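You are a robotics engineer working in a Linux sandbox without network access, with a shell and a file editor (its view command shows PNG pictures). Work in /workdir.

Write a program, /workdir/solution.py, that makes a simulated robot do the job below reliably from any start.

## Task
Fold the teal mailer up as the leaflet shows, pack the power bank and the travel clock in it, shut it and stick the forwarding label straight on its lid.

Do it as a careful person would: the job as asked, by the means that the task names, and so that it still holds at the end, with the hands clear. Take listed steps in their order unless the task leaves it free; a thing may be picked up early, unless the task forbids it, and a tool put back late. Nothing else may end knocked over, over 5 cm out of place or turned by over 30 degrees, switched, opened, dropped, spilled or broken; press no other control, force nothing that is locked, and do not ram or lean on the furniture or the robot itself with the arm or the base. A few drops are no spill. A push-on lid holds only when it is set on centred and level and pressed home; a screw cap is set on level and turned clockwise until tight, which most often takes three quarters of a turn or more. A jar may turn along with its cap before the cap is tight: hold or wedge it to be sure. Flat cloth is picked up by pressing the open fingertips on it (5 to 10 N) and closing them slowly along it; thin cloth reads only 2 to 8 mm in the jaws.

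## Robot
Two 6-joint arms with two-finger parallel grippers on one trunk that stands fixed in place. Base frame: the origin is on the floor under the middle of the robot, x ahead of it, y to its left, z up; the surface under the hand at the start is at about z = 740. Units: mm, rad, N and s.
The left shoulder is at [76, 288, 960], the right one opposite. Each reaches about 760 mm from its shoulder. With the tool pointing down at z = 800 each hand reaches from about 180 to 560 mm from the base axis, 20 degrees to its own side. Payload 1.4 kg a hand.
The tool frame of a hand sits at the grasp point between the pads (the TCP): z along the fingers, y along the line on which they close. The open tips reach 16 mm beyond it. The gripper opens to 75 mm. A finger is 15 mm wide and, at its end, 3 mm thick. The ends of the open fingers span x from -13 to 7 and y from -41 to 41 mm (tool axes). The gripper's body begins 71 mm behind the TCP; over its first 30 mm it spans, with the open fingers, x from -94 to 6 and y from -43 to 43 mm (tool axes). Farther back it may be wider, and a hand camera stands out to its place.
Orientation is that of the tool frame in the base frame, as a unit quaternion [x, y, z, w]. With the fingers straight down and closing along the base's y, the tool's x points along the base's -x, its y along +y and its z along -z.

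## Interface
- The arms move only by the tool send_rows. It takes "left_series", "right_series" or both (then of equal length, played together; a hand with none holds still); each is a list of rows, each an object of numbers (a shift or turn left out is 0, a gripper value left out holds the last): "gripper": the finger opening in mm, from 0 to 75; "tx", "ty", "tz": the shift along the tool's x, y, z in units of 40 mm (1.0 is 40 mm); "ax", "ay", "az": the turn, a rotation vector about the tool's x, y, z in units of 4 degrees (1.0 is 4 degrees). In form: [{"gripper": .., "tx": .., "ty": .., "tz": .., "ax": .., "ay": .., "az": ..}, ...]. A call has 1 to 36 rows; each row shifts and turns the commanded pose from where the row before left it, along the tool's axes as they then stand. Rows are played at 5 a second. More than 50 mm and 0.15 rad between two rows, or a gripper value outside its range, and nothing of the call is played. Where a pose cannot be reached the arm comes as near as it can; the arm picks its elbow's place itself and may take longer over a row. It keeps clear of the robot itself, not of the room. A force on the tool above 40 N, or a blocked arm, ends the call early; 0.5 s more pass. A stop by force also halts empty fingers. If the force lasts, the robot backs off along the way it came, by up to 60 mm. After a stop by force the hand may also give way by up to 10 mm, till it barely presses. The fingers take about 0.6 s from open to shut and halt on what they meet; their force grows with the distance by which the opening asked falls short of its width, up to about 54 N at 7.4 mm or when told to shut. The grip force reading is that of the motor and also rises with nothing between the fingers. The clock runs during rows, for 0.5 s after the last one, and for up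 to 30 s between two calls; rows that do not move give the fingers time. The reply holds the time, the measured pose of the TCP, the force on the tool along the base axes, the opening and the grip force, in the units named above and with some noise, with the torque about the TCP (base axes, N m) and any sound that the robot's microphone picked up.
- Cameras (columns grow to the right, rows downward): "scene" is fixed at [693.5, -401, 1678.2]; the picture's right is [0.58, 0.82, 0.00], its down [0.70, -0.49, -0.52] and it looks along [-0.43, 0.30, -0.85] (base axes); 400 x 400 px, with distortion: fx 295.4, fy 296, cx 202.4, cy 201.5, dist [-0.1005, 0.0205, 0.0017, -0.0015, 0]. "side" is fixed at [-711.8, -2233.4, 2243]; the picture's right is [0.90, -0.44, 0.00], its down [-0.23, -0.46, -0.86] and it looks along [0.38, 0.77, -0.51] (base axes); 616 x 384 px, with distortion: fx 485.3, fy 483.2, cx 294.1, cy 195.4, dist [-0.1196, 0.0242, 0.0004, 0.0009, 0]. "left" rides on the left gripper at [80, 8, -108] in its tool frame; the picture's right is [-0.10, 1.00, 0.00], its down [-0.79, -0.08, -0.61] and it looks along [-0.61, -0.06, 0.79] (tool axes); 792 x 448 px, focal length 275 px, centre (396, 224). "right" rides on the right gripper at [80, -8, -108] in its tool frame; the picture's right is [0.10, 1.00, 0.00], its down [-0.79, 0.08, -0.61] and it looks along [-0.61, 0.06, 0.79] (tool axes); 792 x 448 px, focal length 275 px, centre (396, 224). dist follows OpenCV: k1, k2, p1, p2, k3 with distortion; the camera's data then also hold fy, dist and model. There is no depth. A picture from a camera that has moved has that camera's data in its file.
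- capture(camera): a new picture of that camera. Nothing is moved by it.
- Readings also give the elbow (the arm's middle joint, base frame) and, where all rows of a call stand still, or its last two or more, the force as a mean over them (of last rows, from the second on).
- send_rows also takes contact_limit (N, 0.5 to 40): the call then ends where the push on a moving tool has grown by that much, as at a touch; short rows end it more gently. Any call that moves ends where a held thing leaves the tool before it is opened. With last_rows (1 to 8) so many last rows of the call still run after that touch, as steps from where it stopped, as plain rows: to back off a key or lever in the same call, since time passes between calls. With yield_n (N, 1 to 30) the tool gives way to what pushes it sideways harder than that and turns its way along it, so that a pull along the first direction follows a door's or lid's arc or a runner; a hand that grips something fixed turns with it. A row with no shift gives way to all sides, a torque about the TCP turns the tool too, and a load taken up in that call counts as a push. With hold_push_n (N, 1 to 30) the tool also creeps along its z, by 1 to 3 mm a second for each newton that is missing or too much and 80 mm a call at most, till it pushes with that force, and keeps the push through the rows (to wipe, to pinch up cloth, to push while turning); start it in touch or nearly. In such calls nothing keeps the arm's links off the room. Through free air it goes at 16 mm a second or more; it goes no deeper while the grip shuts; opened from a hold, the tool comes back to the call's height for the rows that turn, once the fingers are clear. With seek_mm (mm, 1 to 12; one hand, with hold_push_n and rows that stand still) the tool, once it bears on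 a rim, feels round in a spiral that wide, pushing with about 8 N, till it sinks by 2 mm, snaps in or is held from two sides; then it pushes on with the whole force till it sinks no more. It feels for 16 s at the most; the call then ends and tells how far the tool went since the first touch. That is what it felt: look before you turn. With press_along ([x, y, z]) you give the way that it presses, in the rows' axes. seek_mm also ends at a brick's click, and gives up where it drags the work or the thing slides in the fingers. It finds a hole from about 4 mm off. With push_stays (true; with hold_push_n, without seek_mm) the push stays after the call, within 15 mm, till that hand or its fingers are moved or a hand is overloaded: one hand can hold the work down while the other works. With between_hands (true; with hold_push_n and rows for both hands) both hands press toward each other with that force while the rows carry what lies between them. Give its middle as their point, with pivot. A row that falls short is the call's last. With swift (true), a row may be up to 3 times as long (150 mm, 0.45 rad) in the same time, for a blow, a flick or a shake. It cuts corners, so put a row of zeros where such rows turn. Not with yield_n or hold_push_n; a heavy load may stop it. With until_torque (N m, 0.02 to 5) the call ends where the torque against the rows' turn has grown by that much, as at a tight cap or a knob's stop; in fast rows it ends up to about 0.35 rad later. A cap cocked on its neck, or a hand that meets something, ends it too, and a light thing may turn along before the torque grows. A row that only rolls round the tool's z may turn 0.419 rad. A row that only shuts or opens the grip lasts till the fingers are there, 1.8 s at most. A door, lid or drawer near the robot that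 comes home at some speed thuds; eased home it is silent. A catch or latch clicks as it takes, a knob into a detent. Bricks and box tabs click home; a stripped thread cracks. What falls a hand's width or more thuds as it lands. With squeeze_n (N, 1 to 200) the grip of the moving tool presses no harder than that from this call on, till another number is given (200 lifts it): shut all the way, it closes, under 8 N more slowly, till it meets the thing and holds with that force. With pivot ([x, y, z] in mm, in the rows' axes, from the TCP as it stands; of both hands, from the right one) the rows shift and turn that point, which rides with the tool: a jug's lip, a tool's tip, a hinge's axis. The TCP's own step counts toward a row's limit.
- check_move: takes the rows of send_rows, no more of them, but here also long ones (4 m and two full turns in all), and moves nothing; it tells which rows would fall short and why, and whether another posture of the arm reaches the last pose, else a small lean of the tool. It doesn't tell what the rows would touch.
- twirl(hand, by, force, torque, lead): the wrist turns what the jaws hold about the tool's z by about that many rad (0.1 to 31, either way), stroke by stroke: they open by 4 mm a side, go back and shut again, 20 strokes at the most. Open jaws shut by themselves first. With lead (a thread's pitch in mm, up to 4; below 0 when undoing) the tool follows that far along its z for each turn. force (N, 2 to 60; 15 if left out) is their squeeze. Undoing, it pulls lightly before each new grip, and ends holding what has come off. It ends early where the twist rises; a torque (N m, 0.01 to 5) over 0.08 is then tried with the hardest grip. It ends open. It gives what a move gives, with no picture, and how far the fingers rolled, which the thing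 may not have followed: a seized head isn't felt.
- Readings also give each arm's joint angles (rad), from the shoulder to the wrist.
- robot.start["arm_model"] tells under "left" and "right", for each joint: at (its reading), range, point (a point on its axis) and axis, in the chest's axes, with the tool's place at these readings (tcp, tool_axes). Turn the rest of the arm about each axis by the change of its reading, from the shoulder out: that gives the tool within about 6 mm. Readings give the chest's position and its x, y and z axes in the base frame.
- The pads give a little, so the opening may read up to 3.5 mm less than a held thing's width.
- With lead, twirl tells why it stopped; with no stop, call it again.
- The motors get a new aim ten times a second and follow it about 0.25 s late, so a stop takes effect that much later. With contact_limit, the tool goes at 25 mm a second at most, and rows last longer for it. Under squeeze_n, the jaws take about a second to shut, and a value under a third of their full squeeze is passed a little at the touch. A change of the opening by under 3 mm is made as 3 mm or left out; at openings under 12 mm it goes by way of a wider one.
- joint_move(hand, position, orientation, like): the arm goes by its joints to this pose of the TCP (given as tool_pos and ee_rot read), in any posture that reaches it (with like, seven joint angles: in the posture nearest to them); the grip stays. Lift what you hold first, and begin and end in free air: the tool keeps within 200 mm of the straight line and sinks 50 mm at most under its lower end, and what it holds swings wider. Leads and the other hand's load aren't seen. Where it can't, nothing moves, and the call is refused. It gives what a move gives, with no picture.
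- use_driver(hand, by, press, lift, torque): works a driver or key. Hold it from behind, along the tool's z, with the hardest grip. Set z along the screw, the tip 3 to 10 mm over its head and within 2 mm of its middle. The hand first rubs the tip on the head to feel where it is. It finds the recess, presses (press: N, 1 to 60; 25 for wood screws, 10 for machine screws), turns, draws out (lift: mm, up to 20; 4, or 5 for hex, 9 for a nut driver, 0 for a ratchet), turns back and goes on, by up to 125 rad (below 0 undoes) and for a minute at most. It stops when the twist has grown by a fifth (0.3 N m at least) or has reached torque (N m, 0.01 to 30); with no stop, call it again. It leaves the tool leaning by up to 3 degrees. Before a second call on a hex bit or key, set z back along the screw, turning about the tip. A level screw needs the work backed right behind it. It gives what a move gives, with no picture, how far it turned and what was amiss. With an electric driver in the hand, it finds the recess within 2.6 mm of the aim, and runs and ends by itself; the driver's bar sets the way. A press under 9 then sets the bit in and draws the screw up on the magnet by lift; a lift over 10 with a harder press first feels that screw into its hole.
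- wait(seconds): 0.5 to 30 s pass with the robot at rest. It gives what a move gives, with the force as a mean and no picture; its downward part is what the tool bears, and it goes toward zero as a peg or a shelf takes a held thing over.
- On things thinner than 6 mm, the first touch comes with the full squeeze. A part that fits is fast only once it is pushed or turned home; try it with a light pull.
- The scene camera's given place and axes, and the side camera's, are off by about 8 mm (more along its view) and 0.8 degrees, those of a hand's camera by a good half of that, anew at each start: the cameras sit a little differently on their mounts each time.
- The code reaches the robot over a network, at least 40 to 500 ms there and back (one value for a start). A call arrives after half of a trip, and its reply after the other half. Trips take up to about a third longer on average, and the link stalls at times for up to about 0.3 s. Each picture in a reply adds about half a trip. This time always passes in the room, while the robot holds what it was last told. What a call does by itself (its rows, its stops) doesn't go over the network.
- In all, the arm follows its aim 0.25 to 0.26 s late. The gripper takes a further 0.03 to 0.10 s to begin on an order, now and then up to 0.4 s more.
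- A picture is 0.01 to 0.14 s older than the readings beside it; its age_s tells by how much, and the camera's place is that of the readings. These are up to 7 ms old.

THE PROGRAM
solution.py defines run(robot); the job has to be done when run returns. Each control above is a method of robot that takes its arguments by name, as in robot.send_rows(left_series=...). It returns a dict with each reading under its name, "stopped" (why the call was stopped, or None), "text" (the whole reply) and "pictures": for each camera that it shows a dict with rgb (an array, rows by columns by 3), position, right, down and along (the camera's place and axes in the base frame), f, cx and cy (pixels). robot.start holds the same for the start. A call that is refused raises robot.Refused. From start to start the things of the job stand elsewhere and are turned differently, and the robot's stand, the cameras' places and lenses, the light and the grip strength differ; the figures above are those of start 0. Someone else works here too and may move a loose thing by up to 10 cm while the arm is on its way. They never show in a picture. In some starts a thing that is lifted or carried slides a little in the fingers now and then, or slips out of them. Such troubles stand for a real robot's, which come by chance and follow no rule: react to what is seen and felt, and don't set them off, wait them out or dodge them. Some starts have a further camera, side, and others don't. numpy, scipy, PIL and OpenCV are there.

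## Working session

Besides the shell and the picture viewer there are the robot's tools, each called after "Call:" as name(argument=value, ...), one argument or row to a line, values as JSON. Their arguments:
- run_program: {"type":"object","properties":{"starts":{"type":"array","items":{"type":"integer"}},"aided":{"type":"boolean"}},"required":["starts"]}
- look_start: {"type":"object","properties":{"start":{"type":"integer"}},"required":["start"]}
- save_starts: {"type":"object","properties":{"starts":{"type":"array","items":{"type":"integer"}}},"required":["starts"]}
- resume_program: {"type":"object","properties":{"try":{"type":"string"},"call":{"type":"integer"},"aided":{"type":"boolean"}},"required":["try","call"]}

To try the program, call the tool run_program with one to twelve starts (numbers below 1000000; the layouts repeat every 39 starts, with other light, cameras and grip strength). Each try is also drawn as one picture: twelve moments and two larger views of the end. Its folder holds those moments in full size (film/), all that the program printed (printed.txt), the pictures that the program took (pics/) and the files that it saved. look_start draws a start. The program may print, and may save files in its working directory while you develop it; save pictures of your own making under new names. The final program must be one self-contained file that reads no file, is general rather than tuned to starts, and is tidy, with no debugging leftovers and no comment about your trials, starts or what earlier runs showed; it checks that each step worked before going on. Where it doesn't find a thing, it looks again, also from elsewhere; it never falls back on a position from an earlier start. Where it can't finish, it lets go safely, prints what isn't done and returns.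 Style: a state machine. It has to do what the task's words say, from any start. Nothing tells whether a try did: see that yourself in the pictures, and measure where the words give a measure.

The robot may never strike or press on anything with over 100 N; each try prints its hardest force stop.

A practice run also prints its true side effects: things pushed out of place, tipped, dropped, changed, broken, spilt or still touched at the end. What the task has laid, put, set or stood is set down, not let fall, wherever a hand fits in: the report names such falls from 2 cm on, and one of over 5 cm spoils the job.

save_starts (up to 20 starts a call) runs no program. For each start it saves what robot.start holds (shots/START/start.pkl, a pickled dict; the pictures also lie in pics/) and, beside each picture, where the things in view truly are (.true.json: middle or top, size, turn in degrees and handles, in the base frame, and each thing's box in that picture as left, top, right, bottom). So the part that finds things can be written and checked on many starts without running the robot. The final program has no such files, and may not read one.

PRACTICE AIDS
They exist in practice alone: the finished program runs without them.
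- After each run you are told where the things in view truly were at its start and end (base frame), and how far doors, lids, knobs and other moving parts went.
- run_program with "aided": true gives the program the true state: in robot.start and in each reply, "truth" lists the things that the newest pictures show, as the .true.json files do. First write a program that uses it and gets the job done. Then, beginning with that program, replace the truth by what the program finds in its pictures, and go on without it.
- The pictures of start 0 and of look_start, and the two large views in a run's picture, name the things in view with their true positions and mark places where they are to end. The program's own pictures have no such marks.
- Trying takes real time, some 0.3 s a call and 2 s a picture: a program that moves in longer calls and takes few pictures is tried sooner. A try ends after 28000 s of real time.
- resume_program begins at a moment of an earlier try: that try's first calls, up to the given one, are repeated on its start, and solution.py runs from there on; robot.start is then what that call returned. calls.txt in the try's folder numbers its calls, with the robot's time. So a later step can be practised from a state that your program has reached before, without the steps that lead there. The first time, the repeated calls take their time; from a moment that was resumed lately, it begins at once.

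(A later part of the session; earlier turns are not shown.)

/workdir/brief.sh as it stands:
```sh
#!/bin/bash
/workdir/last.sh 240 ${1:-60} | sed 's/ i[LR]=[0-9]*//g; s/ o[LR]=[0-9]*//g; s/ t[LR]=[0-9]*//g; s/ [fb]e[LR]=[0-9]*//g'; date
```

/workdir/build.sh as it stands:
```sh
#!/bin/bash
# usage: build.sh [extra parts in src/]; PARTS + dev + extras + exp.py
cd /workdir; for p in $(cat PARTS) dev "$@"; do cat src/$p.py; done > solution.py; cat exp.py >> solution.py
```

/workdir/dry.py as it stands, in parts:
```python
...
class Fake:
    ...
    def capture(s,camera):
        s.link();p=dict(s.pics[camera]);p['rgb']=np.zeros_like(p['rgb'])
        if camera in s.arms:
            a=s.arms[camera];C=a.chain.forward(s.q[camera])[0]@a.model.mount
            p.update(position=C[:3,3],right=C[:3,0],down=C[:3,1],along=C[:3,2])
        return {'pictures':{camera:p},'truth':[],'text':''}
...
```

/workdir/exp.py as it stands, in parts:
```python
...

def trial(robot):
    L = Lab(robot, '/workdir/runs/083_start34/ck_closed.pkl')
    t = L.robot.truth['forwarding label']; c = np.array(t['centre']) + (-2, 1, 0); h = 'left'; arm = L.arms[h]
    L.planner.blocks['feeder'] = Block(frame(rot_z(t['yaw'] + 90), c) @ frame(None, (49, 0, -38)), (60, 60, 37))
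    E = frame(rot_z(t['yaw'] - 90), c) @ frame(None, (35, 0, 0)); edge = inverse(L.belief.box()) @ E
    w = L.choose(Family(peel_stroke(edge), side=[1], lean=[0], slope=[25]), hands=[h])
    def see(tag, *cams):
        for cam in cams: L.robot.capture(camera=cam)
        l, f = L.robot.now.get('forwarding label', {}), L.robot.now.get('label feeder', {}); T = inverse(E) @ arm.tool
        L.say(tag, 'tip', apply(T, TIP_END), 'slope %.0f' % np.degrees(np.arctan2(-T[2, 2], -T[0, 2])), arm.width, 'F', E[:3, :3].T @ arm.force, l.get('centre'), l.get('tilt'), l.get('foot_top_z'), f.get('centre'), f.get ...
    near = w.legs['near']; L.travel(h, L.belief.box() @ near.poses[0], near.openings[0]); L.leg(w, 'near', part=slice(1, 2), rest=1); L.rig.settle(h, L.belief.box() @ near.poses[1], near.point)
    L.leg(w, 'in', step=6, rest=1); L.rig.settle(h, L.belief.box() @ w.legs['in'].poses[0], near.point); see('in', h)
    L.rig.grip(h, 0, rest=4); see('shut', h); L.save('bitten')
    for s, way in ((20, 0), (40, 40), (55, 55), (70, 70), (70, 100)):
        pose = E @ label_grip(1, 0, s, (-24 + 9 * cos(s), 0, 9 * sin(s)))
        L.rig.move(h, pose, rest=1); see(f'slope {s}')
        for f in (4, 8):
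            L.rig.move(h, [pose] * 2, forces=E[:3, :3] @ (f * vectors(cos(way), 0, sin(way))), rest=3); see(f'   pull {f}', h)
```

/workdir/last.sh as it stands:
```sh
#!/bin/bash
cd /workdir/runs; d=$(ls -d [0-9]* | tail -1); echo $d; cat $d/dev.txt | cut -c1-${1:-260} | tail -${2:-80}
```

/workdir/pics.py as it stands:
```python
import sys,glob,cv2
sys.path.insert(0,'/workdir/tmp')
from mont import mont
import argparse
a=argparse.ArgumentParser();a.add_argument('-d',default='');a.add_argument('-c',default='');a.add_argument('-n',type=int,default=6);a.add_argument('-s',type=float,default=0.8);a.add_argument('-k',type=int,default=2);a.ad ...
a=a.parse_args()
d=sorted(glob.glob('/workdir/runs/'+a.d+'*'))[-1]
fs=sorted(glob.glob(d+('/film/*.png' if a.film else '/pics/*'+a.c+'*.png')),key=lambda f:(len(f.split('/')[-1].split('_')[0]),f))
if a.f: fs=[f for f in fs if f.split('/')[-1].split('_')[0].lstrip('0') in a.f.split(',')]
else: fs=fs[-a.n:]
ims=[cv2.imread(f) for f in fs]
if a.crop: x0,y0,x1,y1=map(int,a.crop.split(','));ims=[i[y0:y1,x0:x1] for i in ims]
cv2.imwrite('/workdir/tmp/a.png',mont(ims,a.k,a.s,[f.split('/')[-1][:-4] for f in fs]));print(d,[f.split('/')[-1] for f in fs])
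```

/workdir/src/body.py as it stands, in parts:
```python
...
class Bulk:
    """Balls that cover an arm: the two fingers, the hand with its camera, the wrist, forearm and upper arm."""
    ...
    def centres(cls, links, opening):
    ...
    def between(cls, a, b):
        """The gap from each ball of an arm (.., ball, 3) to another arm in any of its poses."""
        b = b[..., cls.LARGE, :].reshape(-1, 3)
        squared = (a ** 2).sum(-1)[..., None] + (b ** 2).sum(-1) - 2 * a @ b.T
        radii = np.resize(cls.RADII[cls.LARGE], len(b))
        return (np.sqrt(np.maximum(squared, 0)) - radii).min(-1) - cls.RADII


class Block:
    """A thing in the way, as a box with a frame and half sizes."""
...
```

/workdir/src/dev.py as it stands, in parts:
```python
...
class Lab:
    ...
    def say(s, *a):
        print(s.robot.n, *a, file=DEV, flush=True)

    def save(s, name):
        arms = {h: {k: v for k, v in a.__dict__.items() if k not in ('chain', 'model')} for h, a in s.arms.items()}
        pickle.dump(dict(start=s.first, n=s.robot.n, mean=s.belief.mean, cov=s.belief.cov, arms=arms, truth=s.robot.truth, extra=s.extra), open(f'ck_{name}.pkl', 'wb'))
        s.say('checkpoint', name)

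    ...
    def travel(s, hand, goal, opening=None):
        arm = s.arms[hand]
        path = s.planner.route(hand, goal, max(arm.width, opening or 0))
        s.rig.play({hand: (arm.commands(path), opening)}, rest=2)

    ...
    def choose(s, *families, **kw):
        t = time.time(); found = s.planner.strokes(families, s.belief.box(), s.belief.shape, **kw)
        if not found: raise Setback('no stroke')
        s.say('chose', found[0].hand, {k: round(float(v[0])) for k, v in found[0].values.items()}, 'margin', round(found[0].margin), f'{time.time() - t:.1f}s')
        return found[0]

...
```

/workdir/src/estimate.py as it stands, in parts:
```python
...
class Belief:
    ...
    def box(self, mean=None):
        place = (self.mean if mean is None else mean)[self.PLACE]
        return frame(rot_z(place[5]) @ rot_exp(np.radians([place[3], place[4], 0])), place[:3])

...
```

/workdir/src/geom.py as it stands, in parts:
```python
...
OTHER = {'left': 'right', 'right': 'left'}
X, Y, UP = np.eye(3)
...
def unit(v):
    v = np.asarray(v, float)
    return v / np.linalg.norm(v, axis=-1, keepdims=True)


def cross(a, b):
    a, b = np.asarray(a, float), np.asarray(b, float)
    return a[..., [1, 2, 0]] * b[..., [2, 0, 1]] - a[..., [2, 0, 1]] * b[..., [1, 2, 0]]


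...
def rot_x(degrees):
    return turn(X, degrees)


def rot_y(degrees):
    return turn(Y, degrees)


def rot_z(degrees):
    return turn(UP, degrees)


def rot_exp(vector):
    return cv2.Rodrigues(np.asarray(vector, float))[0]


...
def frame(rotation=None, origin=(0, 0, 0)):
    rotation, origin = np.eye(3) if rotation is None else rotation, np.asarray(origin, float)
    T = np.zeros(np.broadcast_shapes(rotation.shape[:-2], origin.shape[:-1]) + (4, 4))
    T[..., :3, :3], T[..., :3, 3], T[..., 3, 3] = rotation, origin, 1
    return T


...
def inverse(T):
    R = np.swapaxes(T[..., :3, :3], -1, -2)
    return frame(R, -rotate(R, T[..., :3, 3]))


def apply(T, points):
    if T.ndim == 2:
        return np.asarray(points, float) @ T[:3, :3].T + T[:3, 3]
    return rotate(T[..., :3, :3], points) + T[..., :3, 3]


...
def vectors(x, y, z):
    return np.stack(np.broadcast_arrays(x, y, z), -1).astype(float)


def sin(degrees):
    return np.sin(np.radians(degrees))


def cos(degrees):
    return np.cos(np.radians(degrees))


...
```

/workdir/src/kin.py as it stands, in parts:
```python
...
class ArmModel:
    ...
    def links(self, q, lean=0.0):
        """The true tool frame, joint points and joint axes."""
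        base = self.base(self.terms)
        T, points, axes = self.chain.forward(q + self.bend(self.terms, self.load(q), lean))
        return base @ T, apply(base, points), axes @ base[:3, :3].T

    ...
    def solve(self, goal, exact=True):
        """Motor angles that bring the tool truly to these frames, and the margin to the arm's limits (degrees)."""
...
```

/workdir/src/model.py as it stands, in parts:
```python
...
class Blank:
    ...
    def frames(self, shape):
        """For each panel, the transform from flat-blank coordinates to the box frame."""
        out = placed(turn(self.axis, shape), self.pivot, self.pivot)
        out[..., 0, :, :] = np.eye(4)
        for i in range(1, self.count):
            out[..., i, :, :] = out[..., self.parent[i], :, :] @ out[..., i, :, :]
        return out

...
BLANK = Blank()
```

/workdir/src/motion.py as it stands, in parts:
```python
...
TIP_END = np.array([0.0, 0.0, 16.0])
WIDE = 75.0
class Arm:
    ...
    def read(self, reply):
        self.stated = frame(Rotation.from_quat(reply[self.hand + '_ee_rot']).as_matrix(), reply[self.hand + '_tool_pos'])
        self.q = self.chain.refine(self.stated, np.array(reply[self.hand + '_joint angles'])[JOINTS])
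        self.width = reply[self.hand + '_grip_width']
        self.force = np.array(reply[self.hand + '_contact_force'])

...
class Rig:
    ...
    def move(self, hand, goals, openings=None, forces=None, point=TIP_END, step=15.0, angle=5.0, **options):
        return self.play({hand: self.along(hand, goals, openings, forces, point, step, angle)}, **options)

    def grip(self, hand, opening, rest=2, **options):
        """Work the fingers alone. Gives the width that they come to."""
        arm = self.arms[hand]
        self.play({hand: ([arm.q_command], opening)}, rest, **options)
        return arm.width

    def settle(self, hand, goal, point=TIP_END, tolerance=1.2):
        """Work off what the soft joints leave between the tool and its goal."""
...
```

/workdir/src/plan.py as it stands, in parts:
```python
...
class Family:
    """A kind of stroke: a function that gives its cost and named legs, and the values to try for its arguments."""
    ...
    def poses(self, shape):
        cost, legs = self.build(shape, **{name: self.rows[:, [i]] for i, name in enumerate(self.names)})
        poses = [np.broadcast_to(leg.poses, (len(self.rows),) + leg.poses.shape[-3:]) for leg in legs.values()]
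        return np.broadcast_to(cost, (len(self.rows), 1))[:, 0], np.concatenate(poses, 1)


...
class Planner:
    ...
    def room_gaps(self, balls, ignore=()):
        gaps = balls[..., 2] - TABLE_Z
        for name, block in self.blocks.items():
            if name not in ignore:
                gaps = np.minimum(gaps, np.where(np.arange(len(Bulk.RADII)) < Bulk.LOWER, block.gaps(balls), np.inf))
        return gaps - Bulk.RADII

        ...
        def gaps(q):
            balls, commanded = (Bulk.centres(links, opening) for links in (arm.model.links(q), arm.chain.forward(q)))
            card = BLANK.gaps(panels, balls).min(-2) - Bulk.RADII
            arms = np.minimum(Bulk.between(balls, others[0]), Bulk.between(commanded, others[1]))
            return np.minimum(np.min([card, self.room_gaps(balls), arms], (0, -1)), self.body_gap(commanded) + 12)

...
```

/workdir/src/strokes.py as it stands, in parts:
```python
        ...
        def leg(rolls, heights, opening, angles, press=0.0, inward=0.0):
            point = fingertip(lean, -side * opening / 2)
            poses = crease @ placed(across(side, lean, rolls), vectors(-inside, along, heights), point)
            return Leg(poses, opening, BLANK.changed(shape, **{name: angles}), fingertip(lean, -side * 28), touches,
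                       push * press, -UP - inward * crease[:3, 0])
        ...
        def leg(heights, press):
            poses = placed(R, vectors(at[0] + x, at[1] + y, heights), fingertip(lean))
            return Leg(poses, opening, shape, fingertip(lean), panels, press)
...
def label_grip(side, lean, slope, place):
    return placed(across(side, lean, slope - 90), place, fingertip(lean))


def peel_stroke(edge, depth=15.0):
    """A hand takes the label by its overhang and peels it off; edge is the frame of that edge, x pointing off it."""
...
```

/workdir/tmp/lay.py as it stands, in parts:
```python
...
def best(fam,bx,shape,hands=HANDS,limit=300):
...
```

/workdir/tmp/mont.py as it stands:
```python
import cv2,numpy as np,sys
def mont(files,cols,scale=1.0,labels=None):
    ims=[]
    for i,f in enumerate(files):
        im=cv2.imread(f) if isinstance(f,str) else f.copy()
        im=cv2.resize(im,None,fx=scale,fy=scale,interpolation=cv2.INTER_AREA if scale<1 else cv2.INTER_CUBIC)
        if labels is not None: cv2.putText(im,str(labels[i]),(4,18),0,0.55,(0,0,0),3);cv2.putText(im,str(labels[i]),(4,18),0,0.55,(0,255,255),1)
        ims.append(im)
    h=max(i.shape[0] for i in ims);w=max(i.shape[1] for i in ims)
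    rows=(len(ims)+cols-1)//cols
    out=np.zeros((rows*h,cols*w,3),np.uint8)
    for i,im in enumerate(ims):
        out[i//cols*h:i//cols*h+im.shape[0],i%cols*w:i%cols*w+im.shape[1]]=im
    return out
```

View /workdir/tmp/a.png

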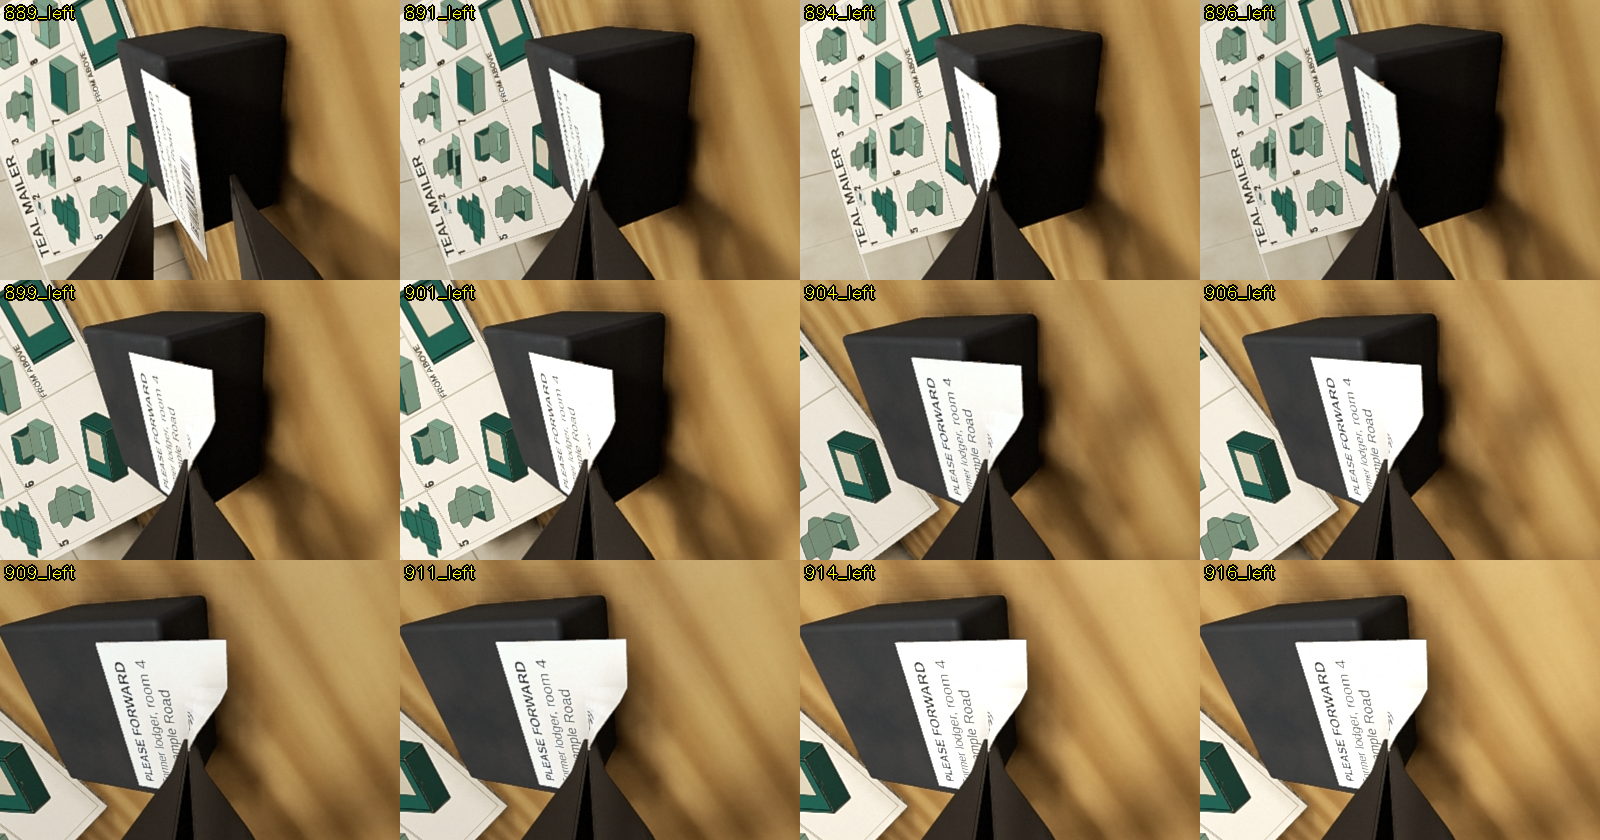

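```bash
cd /workdir; cat >> src/dev.py <<'EOF'


def watch(L, h, target, distance=190, tries=400):
    """put a hand's camera where it sees target"""
    arm = L.arms[h]; rng = np.random.default_rng(1); best = []
    for _ in range(tries):
        d = unit(rot_z(rng.uniform(0, 360)) @ rot_y(rng.uniform(15, 50)) @ X); up = rot_exp(d * rng.uniform(-3.1, 3.1)) @ UP
        C = frame(np.c_[unit(cross(d, up)), cross(d, unit(cross(d, up))), d] @ rot_x(-18), target - distance * rng.uniform(1, 1.5) * d)
        T = C @ inverse(arm.model.mount); q, spare = arm.model.solve(T)
        if spare < 5: continue
        balls = Bulk.centres(arm.model.links(q), WIDE)
        gap = min(L.planner.room_gaps(balls).min(), Bulk.between(balls, L.arms[OTHER[h]].balls).min() - 30, (BLANK.gaps(L.belief.box() @ BLANK.frames(L.belief.shape), balls).min(0) - Bulk.RADII).min())
        if gap > 20: best.append((np.linalg.norm(C[:3, 3] - target), T))
    L.travel(h, min(best, key=lambda b: b[0])[1], WIDE)
EOF
python3 - <<'EOF'
s=open('exp.py').read()
i=s.index('def trial(robot):')
s=s[:i]+'''def trial(robot):
    L = Lab(robot, '/workdir/runs/087_start34/ck_bitten.pkl')
    c = np.array([555, 296, 815.]); h = 'left'; arm = L.arms[h]
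    L.planner.blocks['feeder'] = Block(frame(rot_z(-37), c) @ frame(None, (49, 0, -38)), (60, 60, 37))
    E = frame(rot_z(-217), c) @ frame(None, (35, 0, 0))
    def see(tag, *cams):
        for cam in cams: L.robot.capture(camera=cam)
        l, f = L.robot.now.get('forwarding label', {}), L.robot.now.get('label feeder', {}); T = inverse(E) @ arm.tool
        L.say(tag, 'tip', apply(T, TIP_END), 'slope %.0f' % np.degrees(np.arctan2(-T[2, 2], -T[0, 2])), arm.width, 'F', E[:3, :3].T @ arm.force, l.get('centre'), l.get('tilt'), l.get('foot_top_z'), f.get('centre'), f.get('tilt'))
    watch(L, 'right', c); see('watch', 'right')
    s = 70; pose = E @ label_grip(1, 0, s, (-24 + 9 * cos(s), 0, 9 * sin(s))); L.rig.move(h, pose, rest=1); see('slope', 'right')
    for f, way in ((10, 110), (14, 110), (18, 110), (12, 140), (16, 140)):
        L.rig.move(h, [pose] * 3, forces=E[:3, :3] @ (f * vectors(cos(way), 0, sin(way))), rest=3); see(f'   pull {f}', 'right')
        if apply(inverse(E) @ arm.tool, TIP_END)[2] > 30: break
    see('end', h)
'''
open('exp.py','w').write(s)
EOF
./build.sh; python3 dry.py 34
```

```text
dry done, clock 12
```

Call:
resume_program(
  try="087_start34",
  call=806,
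  aided=true,
)

```text
start 34: the program ran to its end; ended at 1597 s after 15 calls; force stops 0; side effects: parcel label is still touched; picture: runs/088_start34/film.png
truly, at the start (base frame, mm): teal mailer middle [417.0, -26.0, 741.0], turned -120.0 degrees; power bank middle [588.0, -297.0, 748.0], turned -177.0 degrees; teal mailer inside top [420.0, -28.0, 743.0], turned -120.0 degrees; travel clock middle [507.0, -442.0, 749.0], turned -10.0 degrees; forwarding label middle [557.0, 295.0, 815.0], turned -127.0 degrees; teal mailer right inner wall middle [323.0, -190.0, 741.0], turned to 0.0 degrees (shut 90.0, open 0.0); teal mailer right wall top middle [340.0, -161.0, 741.0], turned to -0.0 degrees (shut 90.0, open 0.0); teal mailer right outer wall middle [357.0, -130.0, 741.0], turned to -0.0 degrees (shut 90.0, open 0.0); teal mailer right front ear middle [287.0, -78.0, 741.0], turned to -0.0 degrees (shut 90.0, open 0.0); teal mailer front wall middle [341.0, 17.0, 741.0], turned to 0.0 degrees (shut 90.0, open 0.0); teal mailer right back ear middle [437.0, -165.0, 741.0], turned to -0.0 degrees (shut 90.0, open 0.0); teal mailer left front ear middle [396.0, 112.0, 741.0], turned to -0.0 degrees (shut 90.0, open 0.0); teal mailer left outer wall middle [477.0, 78.0, 741.0], turned to -0.0 degrees (shut 90.0, open 0.0); teal mailer back wall middle [493.0, -70.0, 741.0], turned to -0.0 degrees (shut 90.0, open 0.0); teal mailer right lid wing middle [519.0, -200.0, 741.0], turned to 0.0 degrees (shut 90.0, open 0.0); teal mailer left wall top middle [494.0, 108.0, 741.0], turned to -0.0 degrees (shut 90.0, open 0.0)
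truly, at the end (base frame, mm): teal mailer middle [435.0, 11.0, 741.0], turned -53.0 degrees; forwarding label middle [559.0, 294.0, 829.0], turned -127.0 degrees; label feeder middle [596.0, 265.0, 779.0], turned -127.0 degrees; teal mailer left wall top middle [383.0, 79.0, 805.0], turned to 84.0 degrees (shut 90.0, open 0.0); teal mailer left outer wall middle [381.0, 82.0, 773.0], turned to 89.6 degrees (shut 90.0, open 0.0); teal mailer left lid wing middle [390.0, 73.0, 779.0], turned to 90.9 degrees (shut 90.0, open 0.0); teal mailer left inner wall middle [386.0, 76.0, 774.0], turned to 95.3 degrees (shut 90.0, open 0.0); teal mailer back wall middle [479.0, 45.0, 773.0], turned to 90.9 degrees (shut 90.0, open 0.0); teal mailer lid middle [435.0, 11.0, 802.0], turned to 91.5 degrees (shut 90.0, open 0.0); teal mailer front wall middle [389.0, -23.0, 773.0], turned to 89.5 degrees (shut 90.0, open 0.0); teal mailer right wall top middle [486.0, -57.0, 804.0], turned to 92.4 degrees (shut 90.0, open 0.0); teal mailer right outer wall middle [488.0, -60.0, 773.0], turned to 89.6 degrees (shut 90.0, open 0.0); leaflet middle [889.0, 133.0, 873.0], turned -89.0 degrees
truly, parts that move: teal mailer right inner wall turns from 90 (shut) to 0 (open) degrees: 0 at the start, 0 to 87 on the way, 87 at the end; teal mailer right wall top turns from 90 (shut) to 0 (open) degrees: -0 at the start, -0 to 92.4 on the way, 92.4 at the end; teal mailer right outer wall turns from 90 (shut) to 0 (open) degrees: -0 at the start, -0 to 89.6 on the way, 89.6 at the end; teal mailer right front ear turns from 90 (shut) to 0 (open) degrees: -0 at the start, -0 to -0 on the way, -0 at the end; teal mailer front wall turns from 90 (shut) to 0 (open) degrees: 0 at the start,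 0 to 89.5 on the way, 89.5 at the end; teal mailer right back ear turns from 90 (shut) to 0 (open) degrees: -0 at the start, -0 to -0 on the way, -0 at the end; teal mailer left front ear turns from 90 (shut) to 0 (open) degrees: -0 at the start, -0 to -0 on the way, -0 at the end; teal mailer left outer wall turns from 90 (shut) to 0 (open) degrees: -0 at the start, -0 to 89.6 on the way, 89.6 at the end
```

```bash
cd /workdir; ./brief.sh 70;  python3 pics.py -n 8 -s 1.5 -k 4 --crop 250,20,550,250
```

```text
088_start34
808 watch tip [-16.1   0.4   3.7] slope 24 0.2 F [-0.4  0.5 -2.5] [557.0, 294.0, 820.0] 0 [815.0, 825.0] [596.0, 266.0, 777.0] 0
810 slope tip [-21.   -0.2   8.7] slope 69 0.2 F [ 4.4  6.1 -0.6] [557.0, 291.0, 826.0] 0 [815.0, 838.0] [596.0, 266.0, 777.0] 0
812    pull 10 tip [-21.5   1.7  13.4] slope 70 0.2 F [ 7.   1.8 -6.4] [557.0, 295.0, 826.0] 0 [815.0, 838.0] [596.0, 266.0, 777.0] 0
814    pull 14 tip [-21.7   2.4  16.4] slope 70 0.2 F [ 5.6 -0.5 -6.9] [557.0, 295.0, 826.0] 0 [815.0, 838.0] [596.0, 266.0, 777.0] 0
816    pull 18 tip [-24.2   3.   23.6] slope 69 0.2 F [ 6.4 -0.9 -8.4] [559.0, 293.0, 829.0] 2 [817.0, 842.0] [597.0, 265.0, 779.0] 2
818    pull 12 tip [-23.3   4.1  22.1] slope 70 0.0 F [11.   1.9 -4.9] [558.0, 294.0, 828.0] 1 [816.0, 840.0] [596.0, 266.0, 778.0] 1
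820    pull 16 tip [-24.9   5.   23. ] slope 69 0.0 F [12.1  1.1 -4.8] [559.0, 294.0, 828.0] 1 [816.0, 841.0] [596.0, 265.0, 778.0] 1
821 end tip [-24.9   5.   23. ] slope 69 0.0 F [12.1  1.1 -4.8] [559.0, 294.0, 829.0] 1 [816.0, 841.0] [596.0, 265.0, 779.0] 1
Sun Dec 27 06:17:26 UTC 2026
/workdir/runs/088_start34 ['894_right.png', '896_right.png', '898_right.png', '900_right.png', '902_right.png', '904_right.png', '906_right.png', '907_left.png']
```

View /workdir/tmp/a.png

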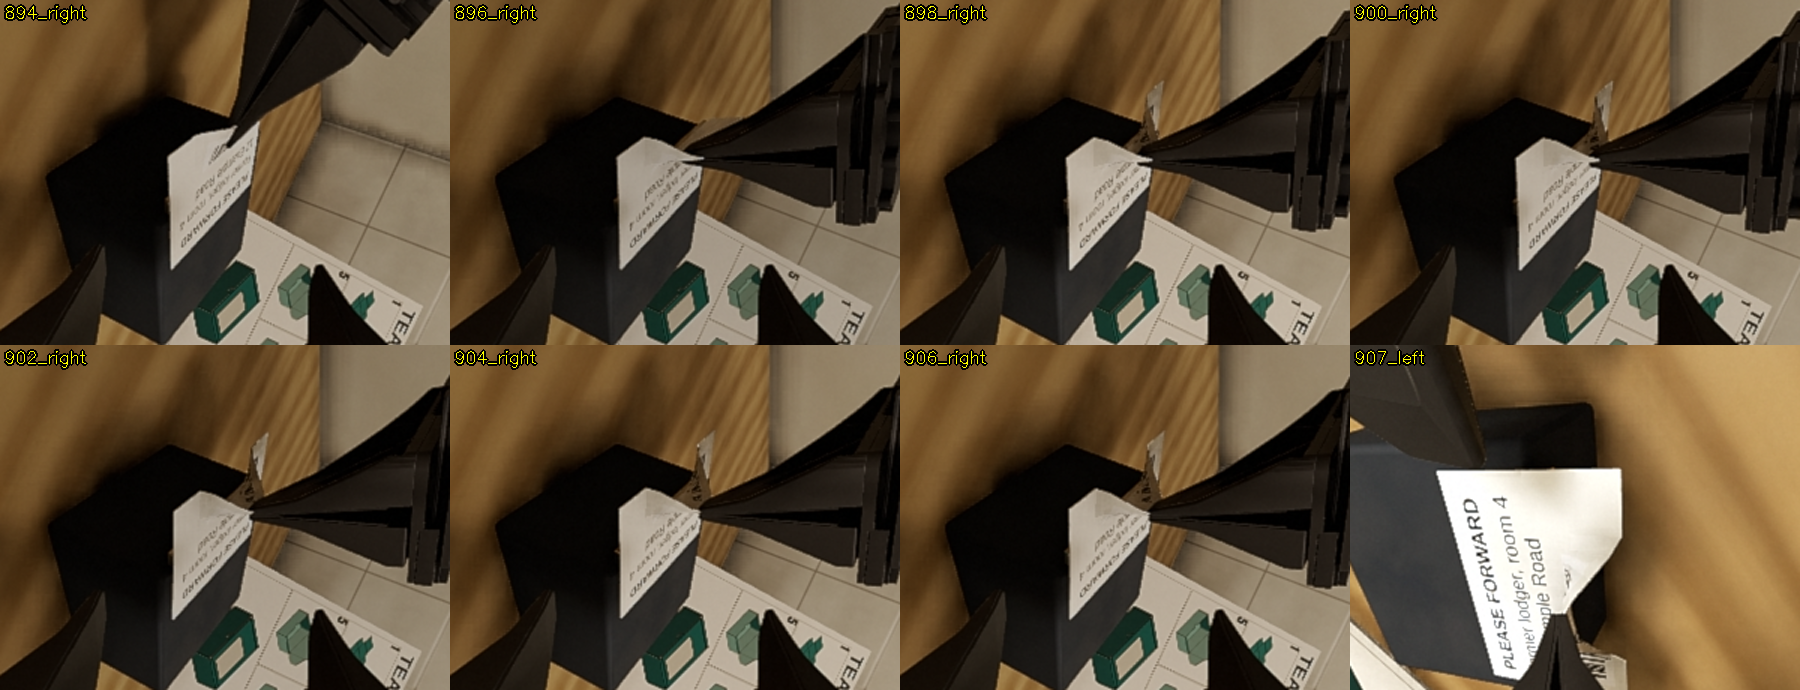

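```bash
cd /workdir; python3 - <<'EOF'
s=open('exp.py').read()
i=s.index('def trial(robot):')
s=s[:i]+'''def trial(robot):
    L = Lab(robot, '/workdir/runs/083_start34/ck_closed.pkl')
    c = np.array([555, 296, 815.]); h = 'left'; arm = L.arms[h]
    L.planner.blocks['feeder'] = Block(frame(rot_z(-37), c) @ frame(None, (49, 0, -38)), (60, 60, 37))
    E = frame(rot_z(-217), c) @ frame(None, (35, 0, 0))
    def see(tag, *cams):
        for cam in cams: L.robot.capture(camera=cam)
        l, f = L.robot.now.get('forwarding label', {}), L.robot.now.get('label feeder', {}); T = inverse(E) @ arm.tool
        L.say(tag, 'tip', apply(T, TIP_END), 'slope %.0f' % np.degrees(np.arctan2(-T[2, 2], -T[0, 2])), arm.width, 'F', E[:3, :3].T @ arm.force, l.get('centre'), l.get('tilt'), l.get('foot_top_z'), f.get('centre'), f.get('tilt'))
    Y0 = -44
    w = L.choose(Family(peel_stroke(inverse(L.belief.box()) @ E @ frame(None, (0, Y0, 0))), side=[1], lean=[0], slope=[20]), hands=[h])
    near = w.legs['near']; L.travel(h, L.belief.box() @ near.poses[0], near.openings[0]); L.leg(w, 'near', part=slice(1, 2), rest=1); L.rig.settle(h, L.belief.box() @ near.poses[1], near.point)
    L.leg(w, 'in', step=6, rest=1); L.rig.settle(h, L.belief.box() @ w.legs['in'].poses[0], near.point); watch(L, 'right', c); see('in', 'right')
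    L.rig.grip(h, 0, rest=4); see('shut', 'right'); L.save('corner')
    for s, f, way in ((40, 5, 50), (55, 5, 70), (55, 9, 70), (55, 13, 70), (55, 16, 90)):
        pose = E @ label_grip(1, 0, s, (-24 + 9 * cos(s), Y0, 9 * sin(s)))
        L.rig.move(h, [pose] * 3, forces=E[:3, :3] @ (f * vectors(cos(way), 0, sin(way))), rest=5); see(f'   pull {f}', 'right')
    see('end', h)
'''
open('exp.py','w').write(s)
EOF
./build.sh; python3 dry.py 34
```

```text
794 chose left {'side': 1, 'lean': 0, 'slope': 20} margin 19 0.0s
dry done, clock 40
```

Call:
resume_program(
  try="083_start34",
  call=794,
  aided=true,
)

```text
start 34: the program ran to its end; ended at 1592 s after 21 calls; force stops 0; side effects: parcel label is still touched; picture: runs/089_start34/film.png
truly, at the start (base frame, mm): teal mailer middle [417.0, -26.0, 741.0], turned -120.0 degrees; power bank middle [588.0, -297.0, 748.0], turned -177.0 degrees; teal mailer inside top [420.0, -28.0, 743.0], turned -120.0 degrees; travel clock middle [507.0, -442.0, 749.0], turned -10.0 degrees; forwarding label middle [557.0, 295.0, 815.0], turned -127.0 degrees; teal mailer right inner wall middle [323.0, -190.0, 741.0], turned to 0.0 degrees (shut 90.0, open 0.0); teal mailer right wall top middle [340.0, -161.0, 741.0], turned to -0.0 degrees (shut 90.0, open 0.0); teal mailer right outer wall middle [357.0, -130.0, 741.0], turned to -0.0 degrees (shut 90.0, open 0.0); teal mailer right front ear middle [287.0, -78.0, 741.0], turned to -0.0 degrees (shut 90.0, open 0.0); teal mailer front wall middle [341.0, 17.0, 741.0], turned to 0.0 degrees (shut 90.0, open 0.0); teal mailer right back ear middle [437.0, -165.0, 741.0], turned to -0.0 degrees (shut 90.0, open 0.0); teal mailer left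 front ear middle [396.0, 112.0, 741.0], turned to -0.0 degrees (shut 90.0, open 0.0); teal mailer left outer wall middle [477.0, 78.0, 741.0], turned to -0.0 degrees (shut 90.0, open 0.0); teal mailer back wall middle [493.0, -70.0, 741.0], turned to -0.0 degrees (shut 90.0, open 0.0); teal mailer right lid wing middle [519.0, -200.0, 741.0], turned to 0.0 degrees (shut 90.0, open 0.0); teal mailer left wall top middle [494.0, 108.0, 741.0], turned to -0.0 degrees (shut 90.0, open 0.0)
truly, at the end (base frame, mm): teal mailer middle [435.0, 11.0, 741.0], turned -53.0 degrees; forwarding label middle [579.0, 291.0, 880.0], turned -135.0 degrees; label feeder middle [596.0, 266.0, 777.0], turned -127.0 degrees; teal mailer left wall top middle [383.0, 79.0, 805.0], turned to 84.0 degrees (shut 90.0, open 0.0); teal mailer left outer wall middle [381.0, 82.0, 773.0], turned to 89.6 degrees (shut 90.0, open 0.0); teal mailer left inner wall middle [386.0, 76.0, 774.0], turned to 95.3 degrees (shut 90.0, open 0.0); teal mailer back wall middle [479.0, 45.0, 773.0], turned to 90.9 degrees (shut 90.0, open 0.0); teal mailer lid middle [435.0, 11.0, 802.0], turned to 91.5 degrees (shut 90.0, open 0.0); teal mailer front wall middle [389.0, -23.0, 773.0], turned to 89.5 degrees (shut 90.0, open 0.0); teal mailer right wall top middle [486.0, -57.0, 804.0], turned to 92.4 degrees (shut 90.0, open 0.0); teal mailer right outer wall middle [488.0, -60.0, 773.0], turned to 89.6 degrees (shut 90.0, open 0.0); leaflet middle [889.0, 133.0, 873.0], turned -89.0 degrees
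truly, parts that move: teal mailer right inner wall turns from 90 (shut) to 0 (open) degrees: 0 at the start, 0 to 87 on the way, 87 at the end; teal mailer right wall top turns from 90 (shut) to 0 (open) degrees: -0 at the start, -0 to 92.4 on the way, 92.4 at the end; teal mailer right outer wall turns from 90 (shut) to 0 (open) degrees: -0 at the start, -0 to 89.6 on the way, 89.6 at the end; teal mailer right front ear turns from 90 (shut) to 0 (open) degrees: -0 at the start, -0 to -0 on the way, -0 at the end; teal mailer front wall turns from 90 (shut) to 0 (open) degrees: 0 at the start, 0 to 89.5 on the way, 89.5 at the end; teal mailer right back ear turns from 90 (shut) to 0 (open) degrees: -0 at the start, -0 to -0 on the way, -0 at the end; teal mailer left front ear turns from 90 (shut) to 0 (open) degrees: -0 at the start, -0 to -0 on the way, -0 at the end; teal mailer left outer wall turns from 90 (shut) to 0 (open) degrees: -0 at the start, -0 to 89.6 on the way, 89.6 at the end
```

```bash
cd /workdir; ./brief.sh 70;  python3 pics.py -n 8 -s 1.5 -k 4 --crop 250,20,550,250
```

```text
089_start34
794 chose left {'side': 1, 'lean': 0, 'slope': 20} margin 19 0.0s
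802 in tip [-15.5 -43.3  -1. ] slope 20 44.0 F [-0.2 -1.5  2.7] [557.0, 295.0, 815.0] 0 [815.0, 816.0] [596.0, 266.0, 777.0] 0
804 shut tip [-15.6 -43.9   2.9] slope 19 0.0 F [1.8 0.6 3.3] [558.0, 295.0, 819.0] 0 [815.0, 823.0] [596.0, 266.0, 777.0] 0
804 checkpoint corner
806    pull 5 tip [-17.  -43.9   7.6] slope 39 0.0 F [-2.8  1.4 -5.2] [558.0, 293.0, 823.0] 0 [815.0, 831.0] [596.0, 266.0, 777.0] 0
808    pull 5 tip [-23.1 -50.9  27.9] slope 52 0.0 F [2.2 2.3 0.5] [566.0, 297.0, 835.0] 27 [815.0, 854.0] [596.0, 266.0, 777.0] 0
810    pull 9 tip [-22.7 -50.9  28.5] slope 52 0.0 F [ 0.1 -0.3 -0.3] [565.0, 296.0, 835.0] 28 [815.0, 855.0] [596.0, 266.0, 777.0] 0
812    pull 13 tip [-22.9 -52.2  36.4] slope 50 0.0 F [-1.2 -2.8 -2. ] [565.0, 298.0, 838.0] 37 [815.0, 862.0] [596.0, 266.0, 777.0] 0
814    pull 16 tip [-46.7 -51.2  87.7] slope 43 0.0 F [ 2.7  3.2 -0.8] [579.0, 291.0, 880.0] 49 [848.0, 913.0] [596.0, 266.0, 777.0] 0
815 end tip [-46.7 -51.2  87.7] slope 43 0.0 F [ 2.7  3.2 -0.8] [579.0, 291.0, 880.0] 49 [848.0, 913.0] [596.0, 266.0, 777.0] 0
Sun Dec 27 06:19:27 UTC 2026
/workdir/runs/089_start34 ['887_right.png', '889_right.png', '891_right.png', '893_right.png', '895_right.png', '897_right.png', '899_right.png', '900_left.png']
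```

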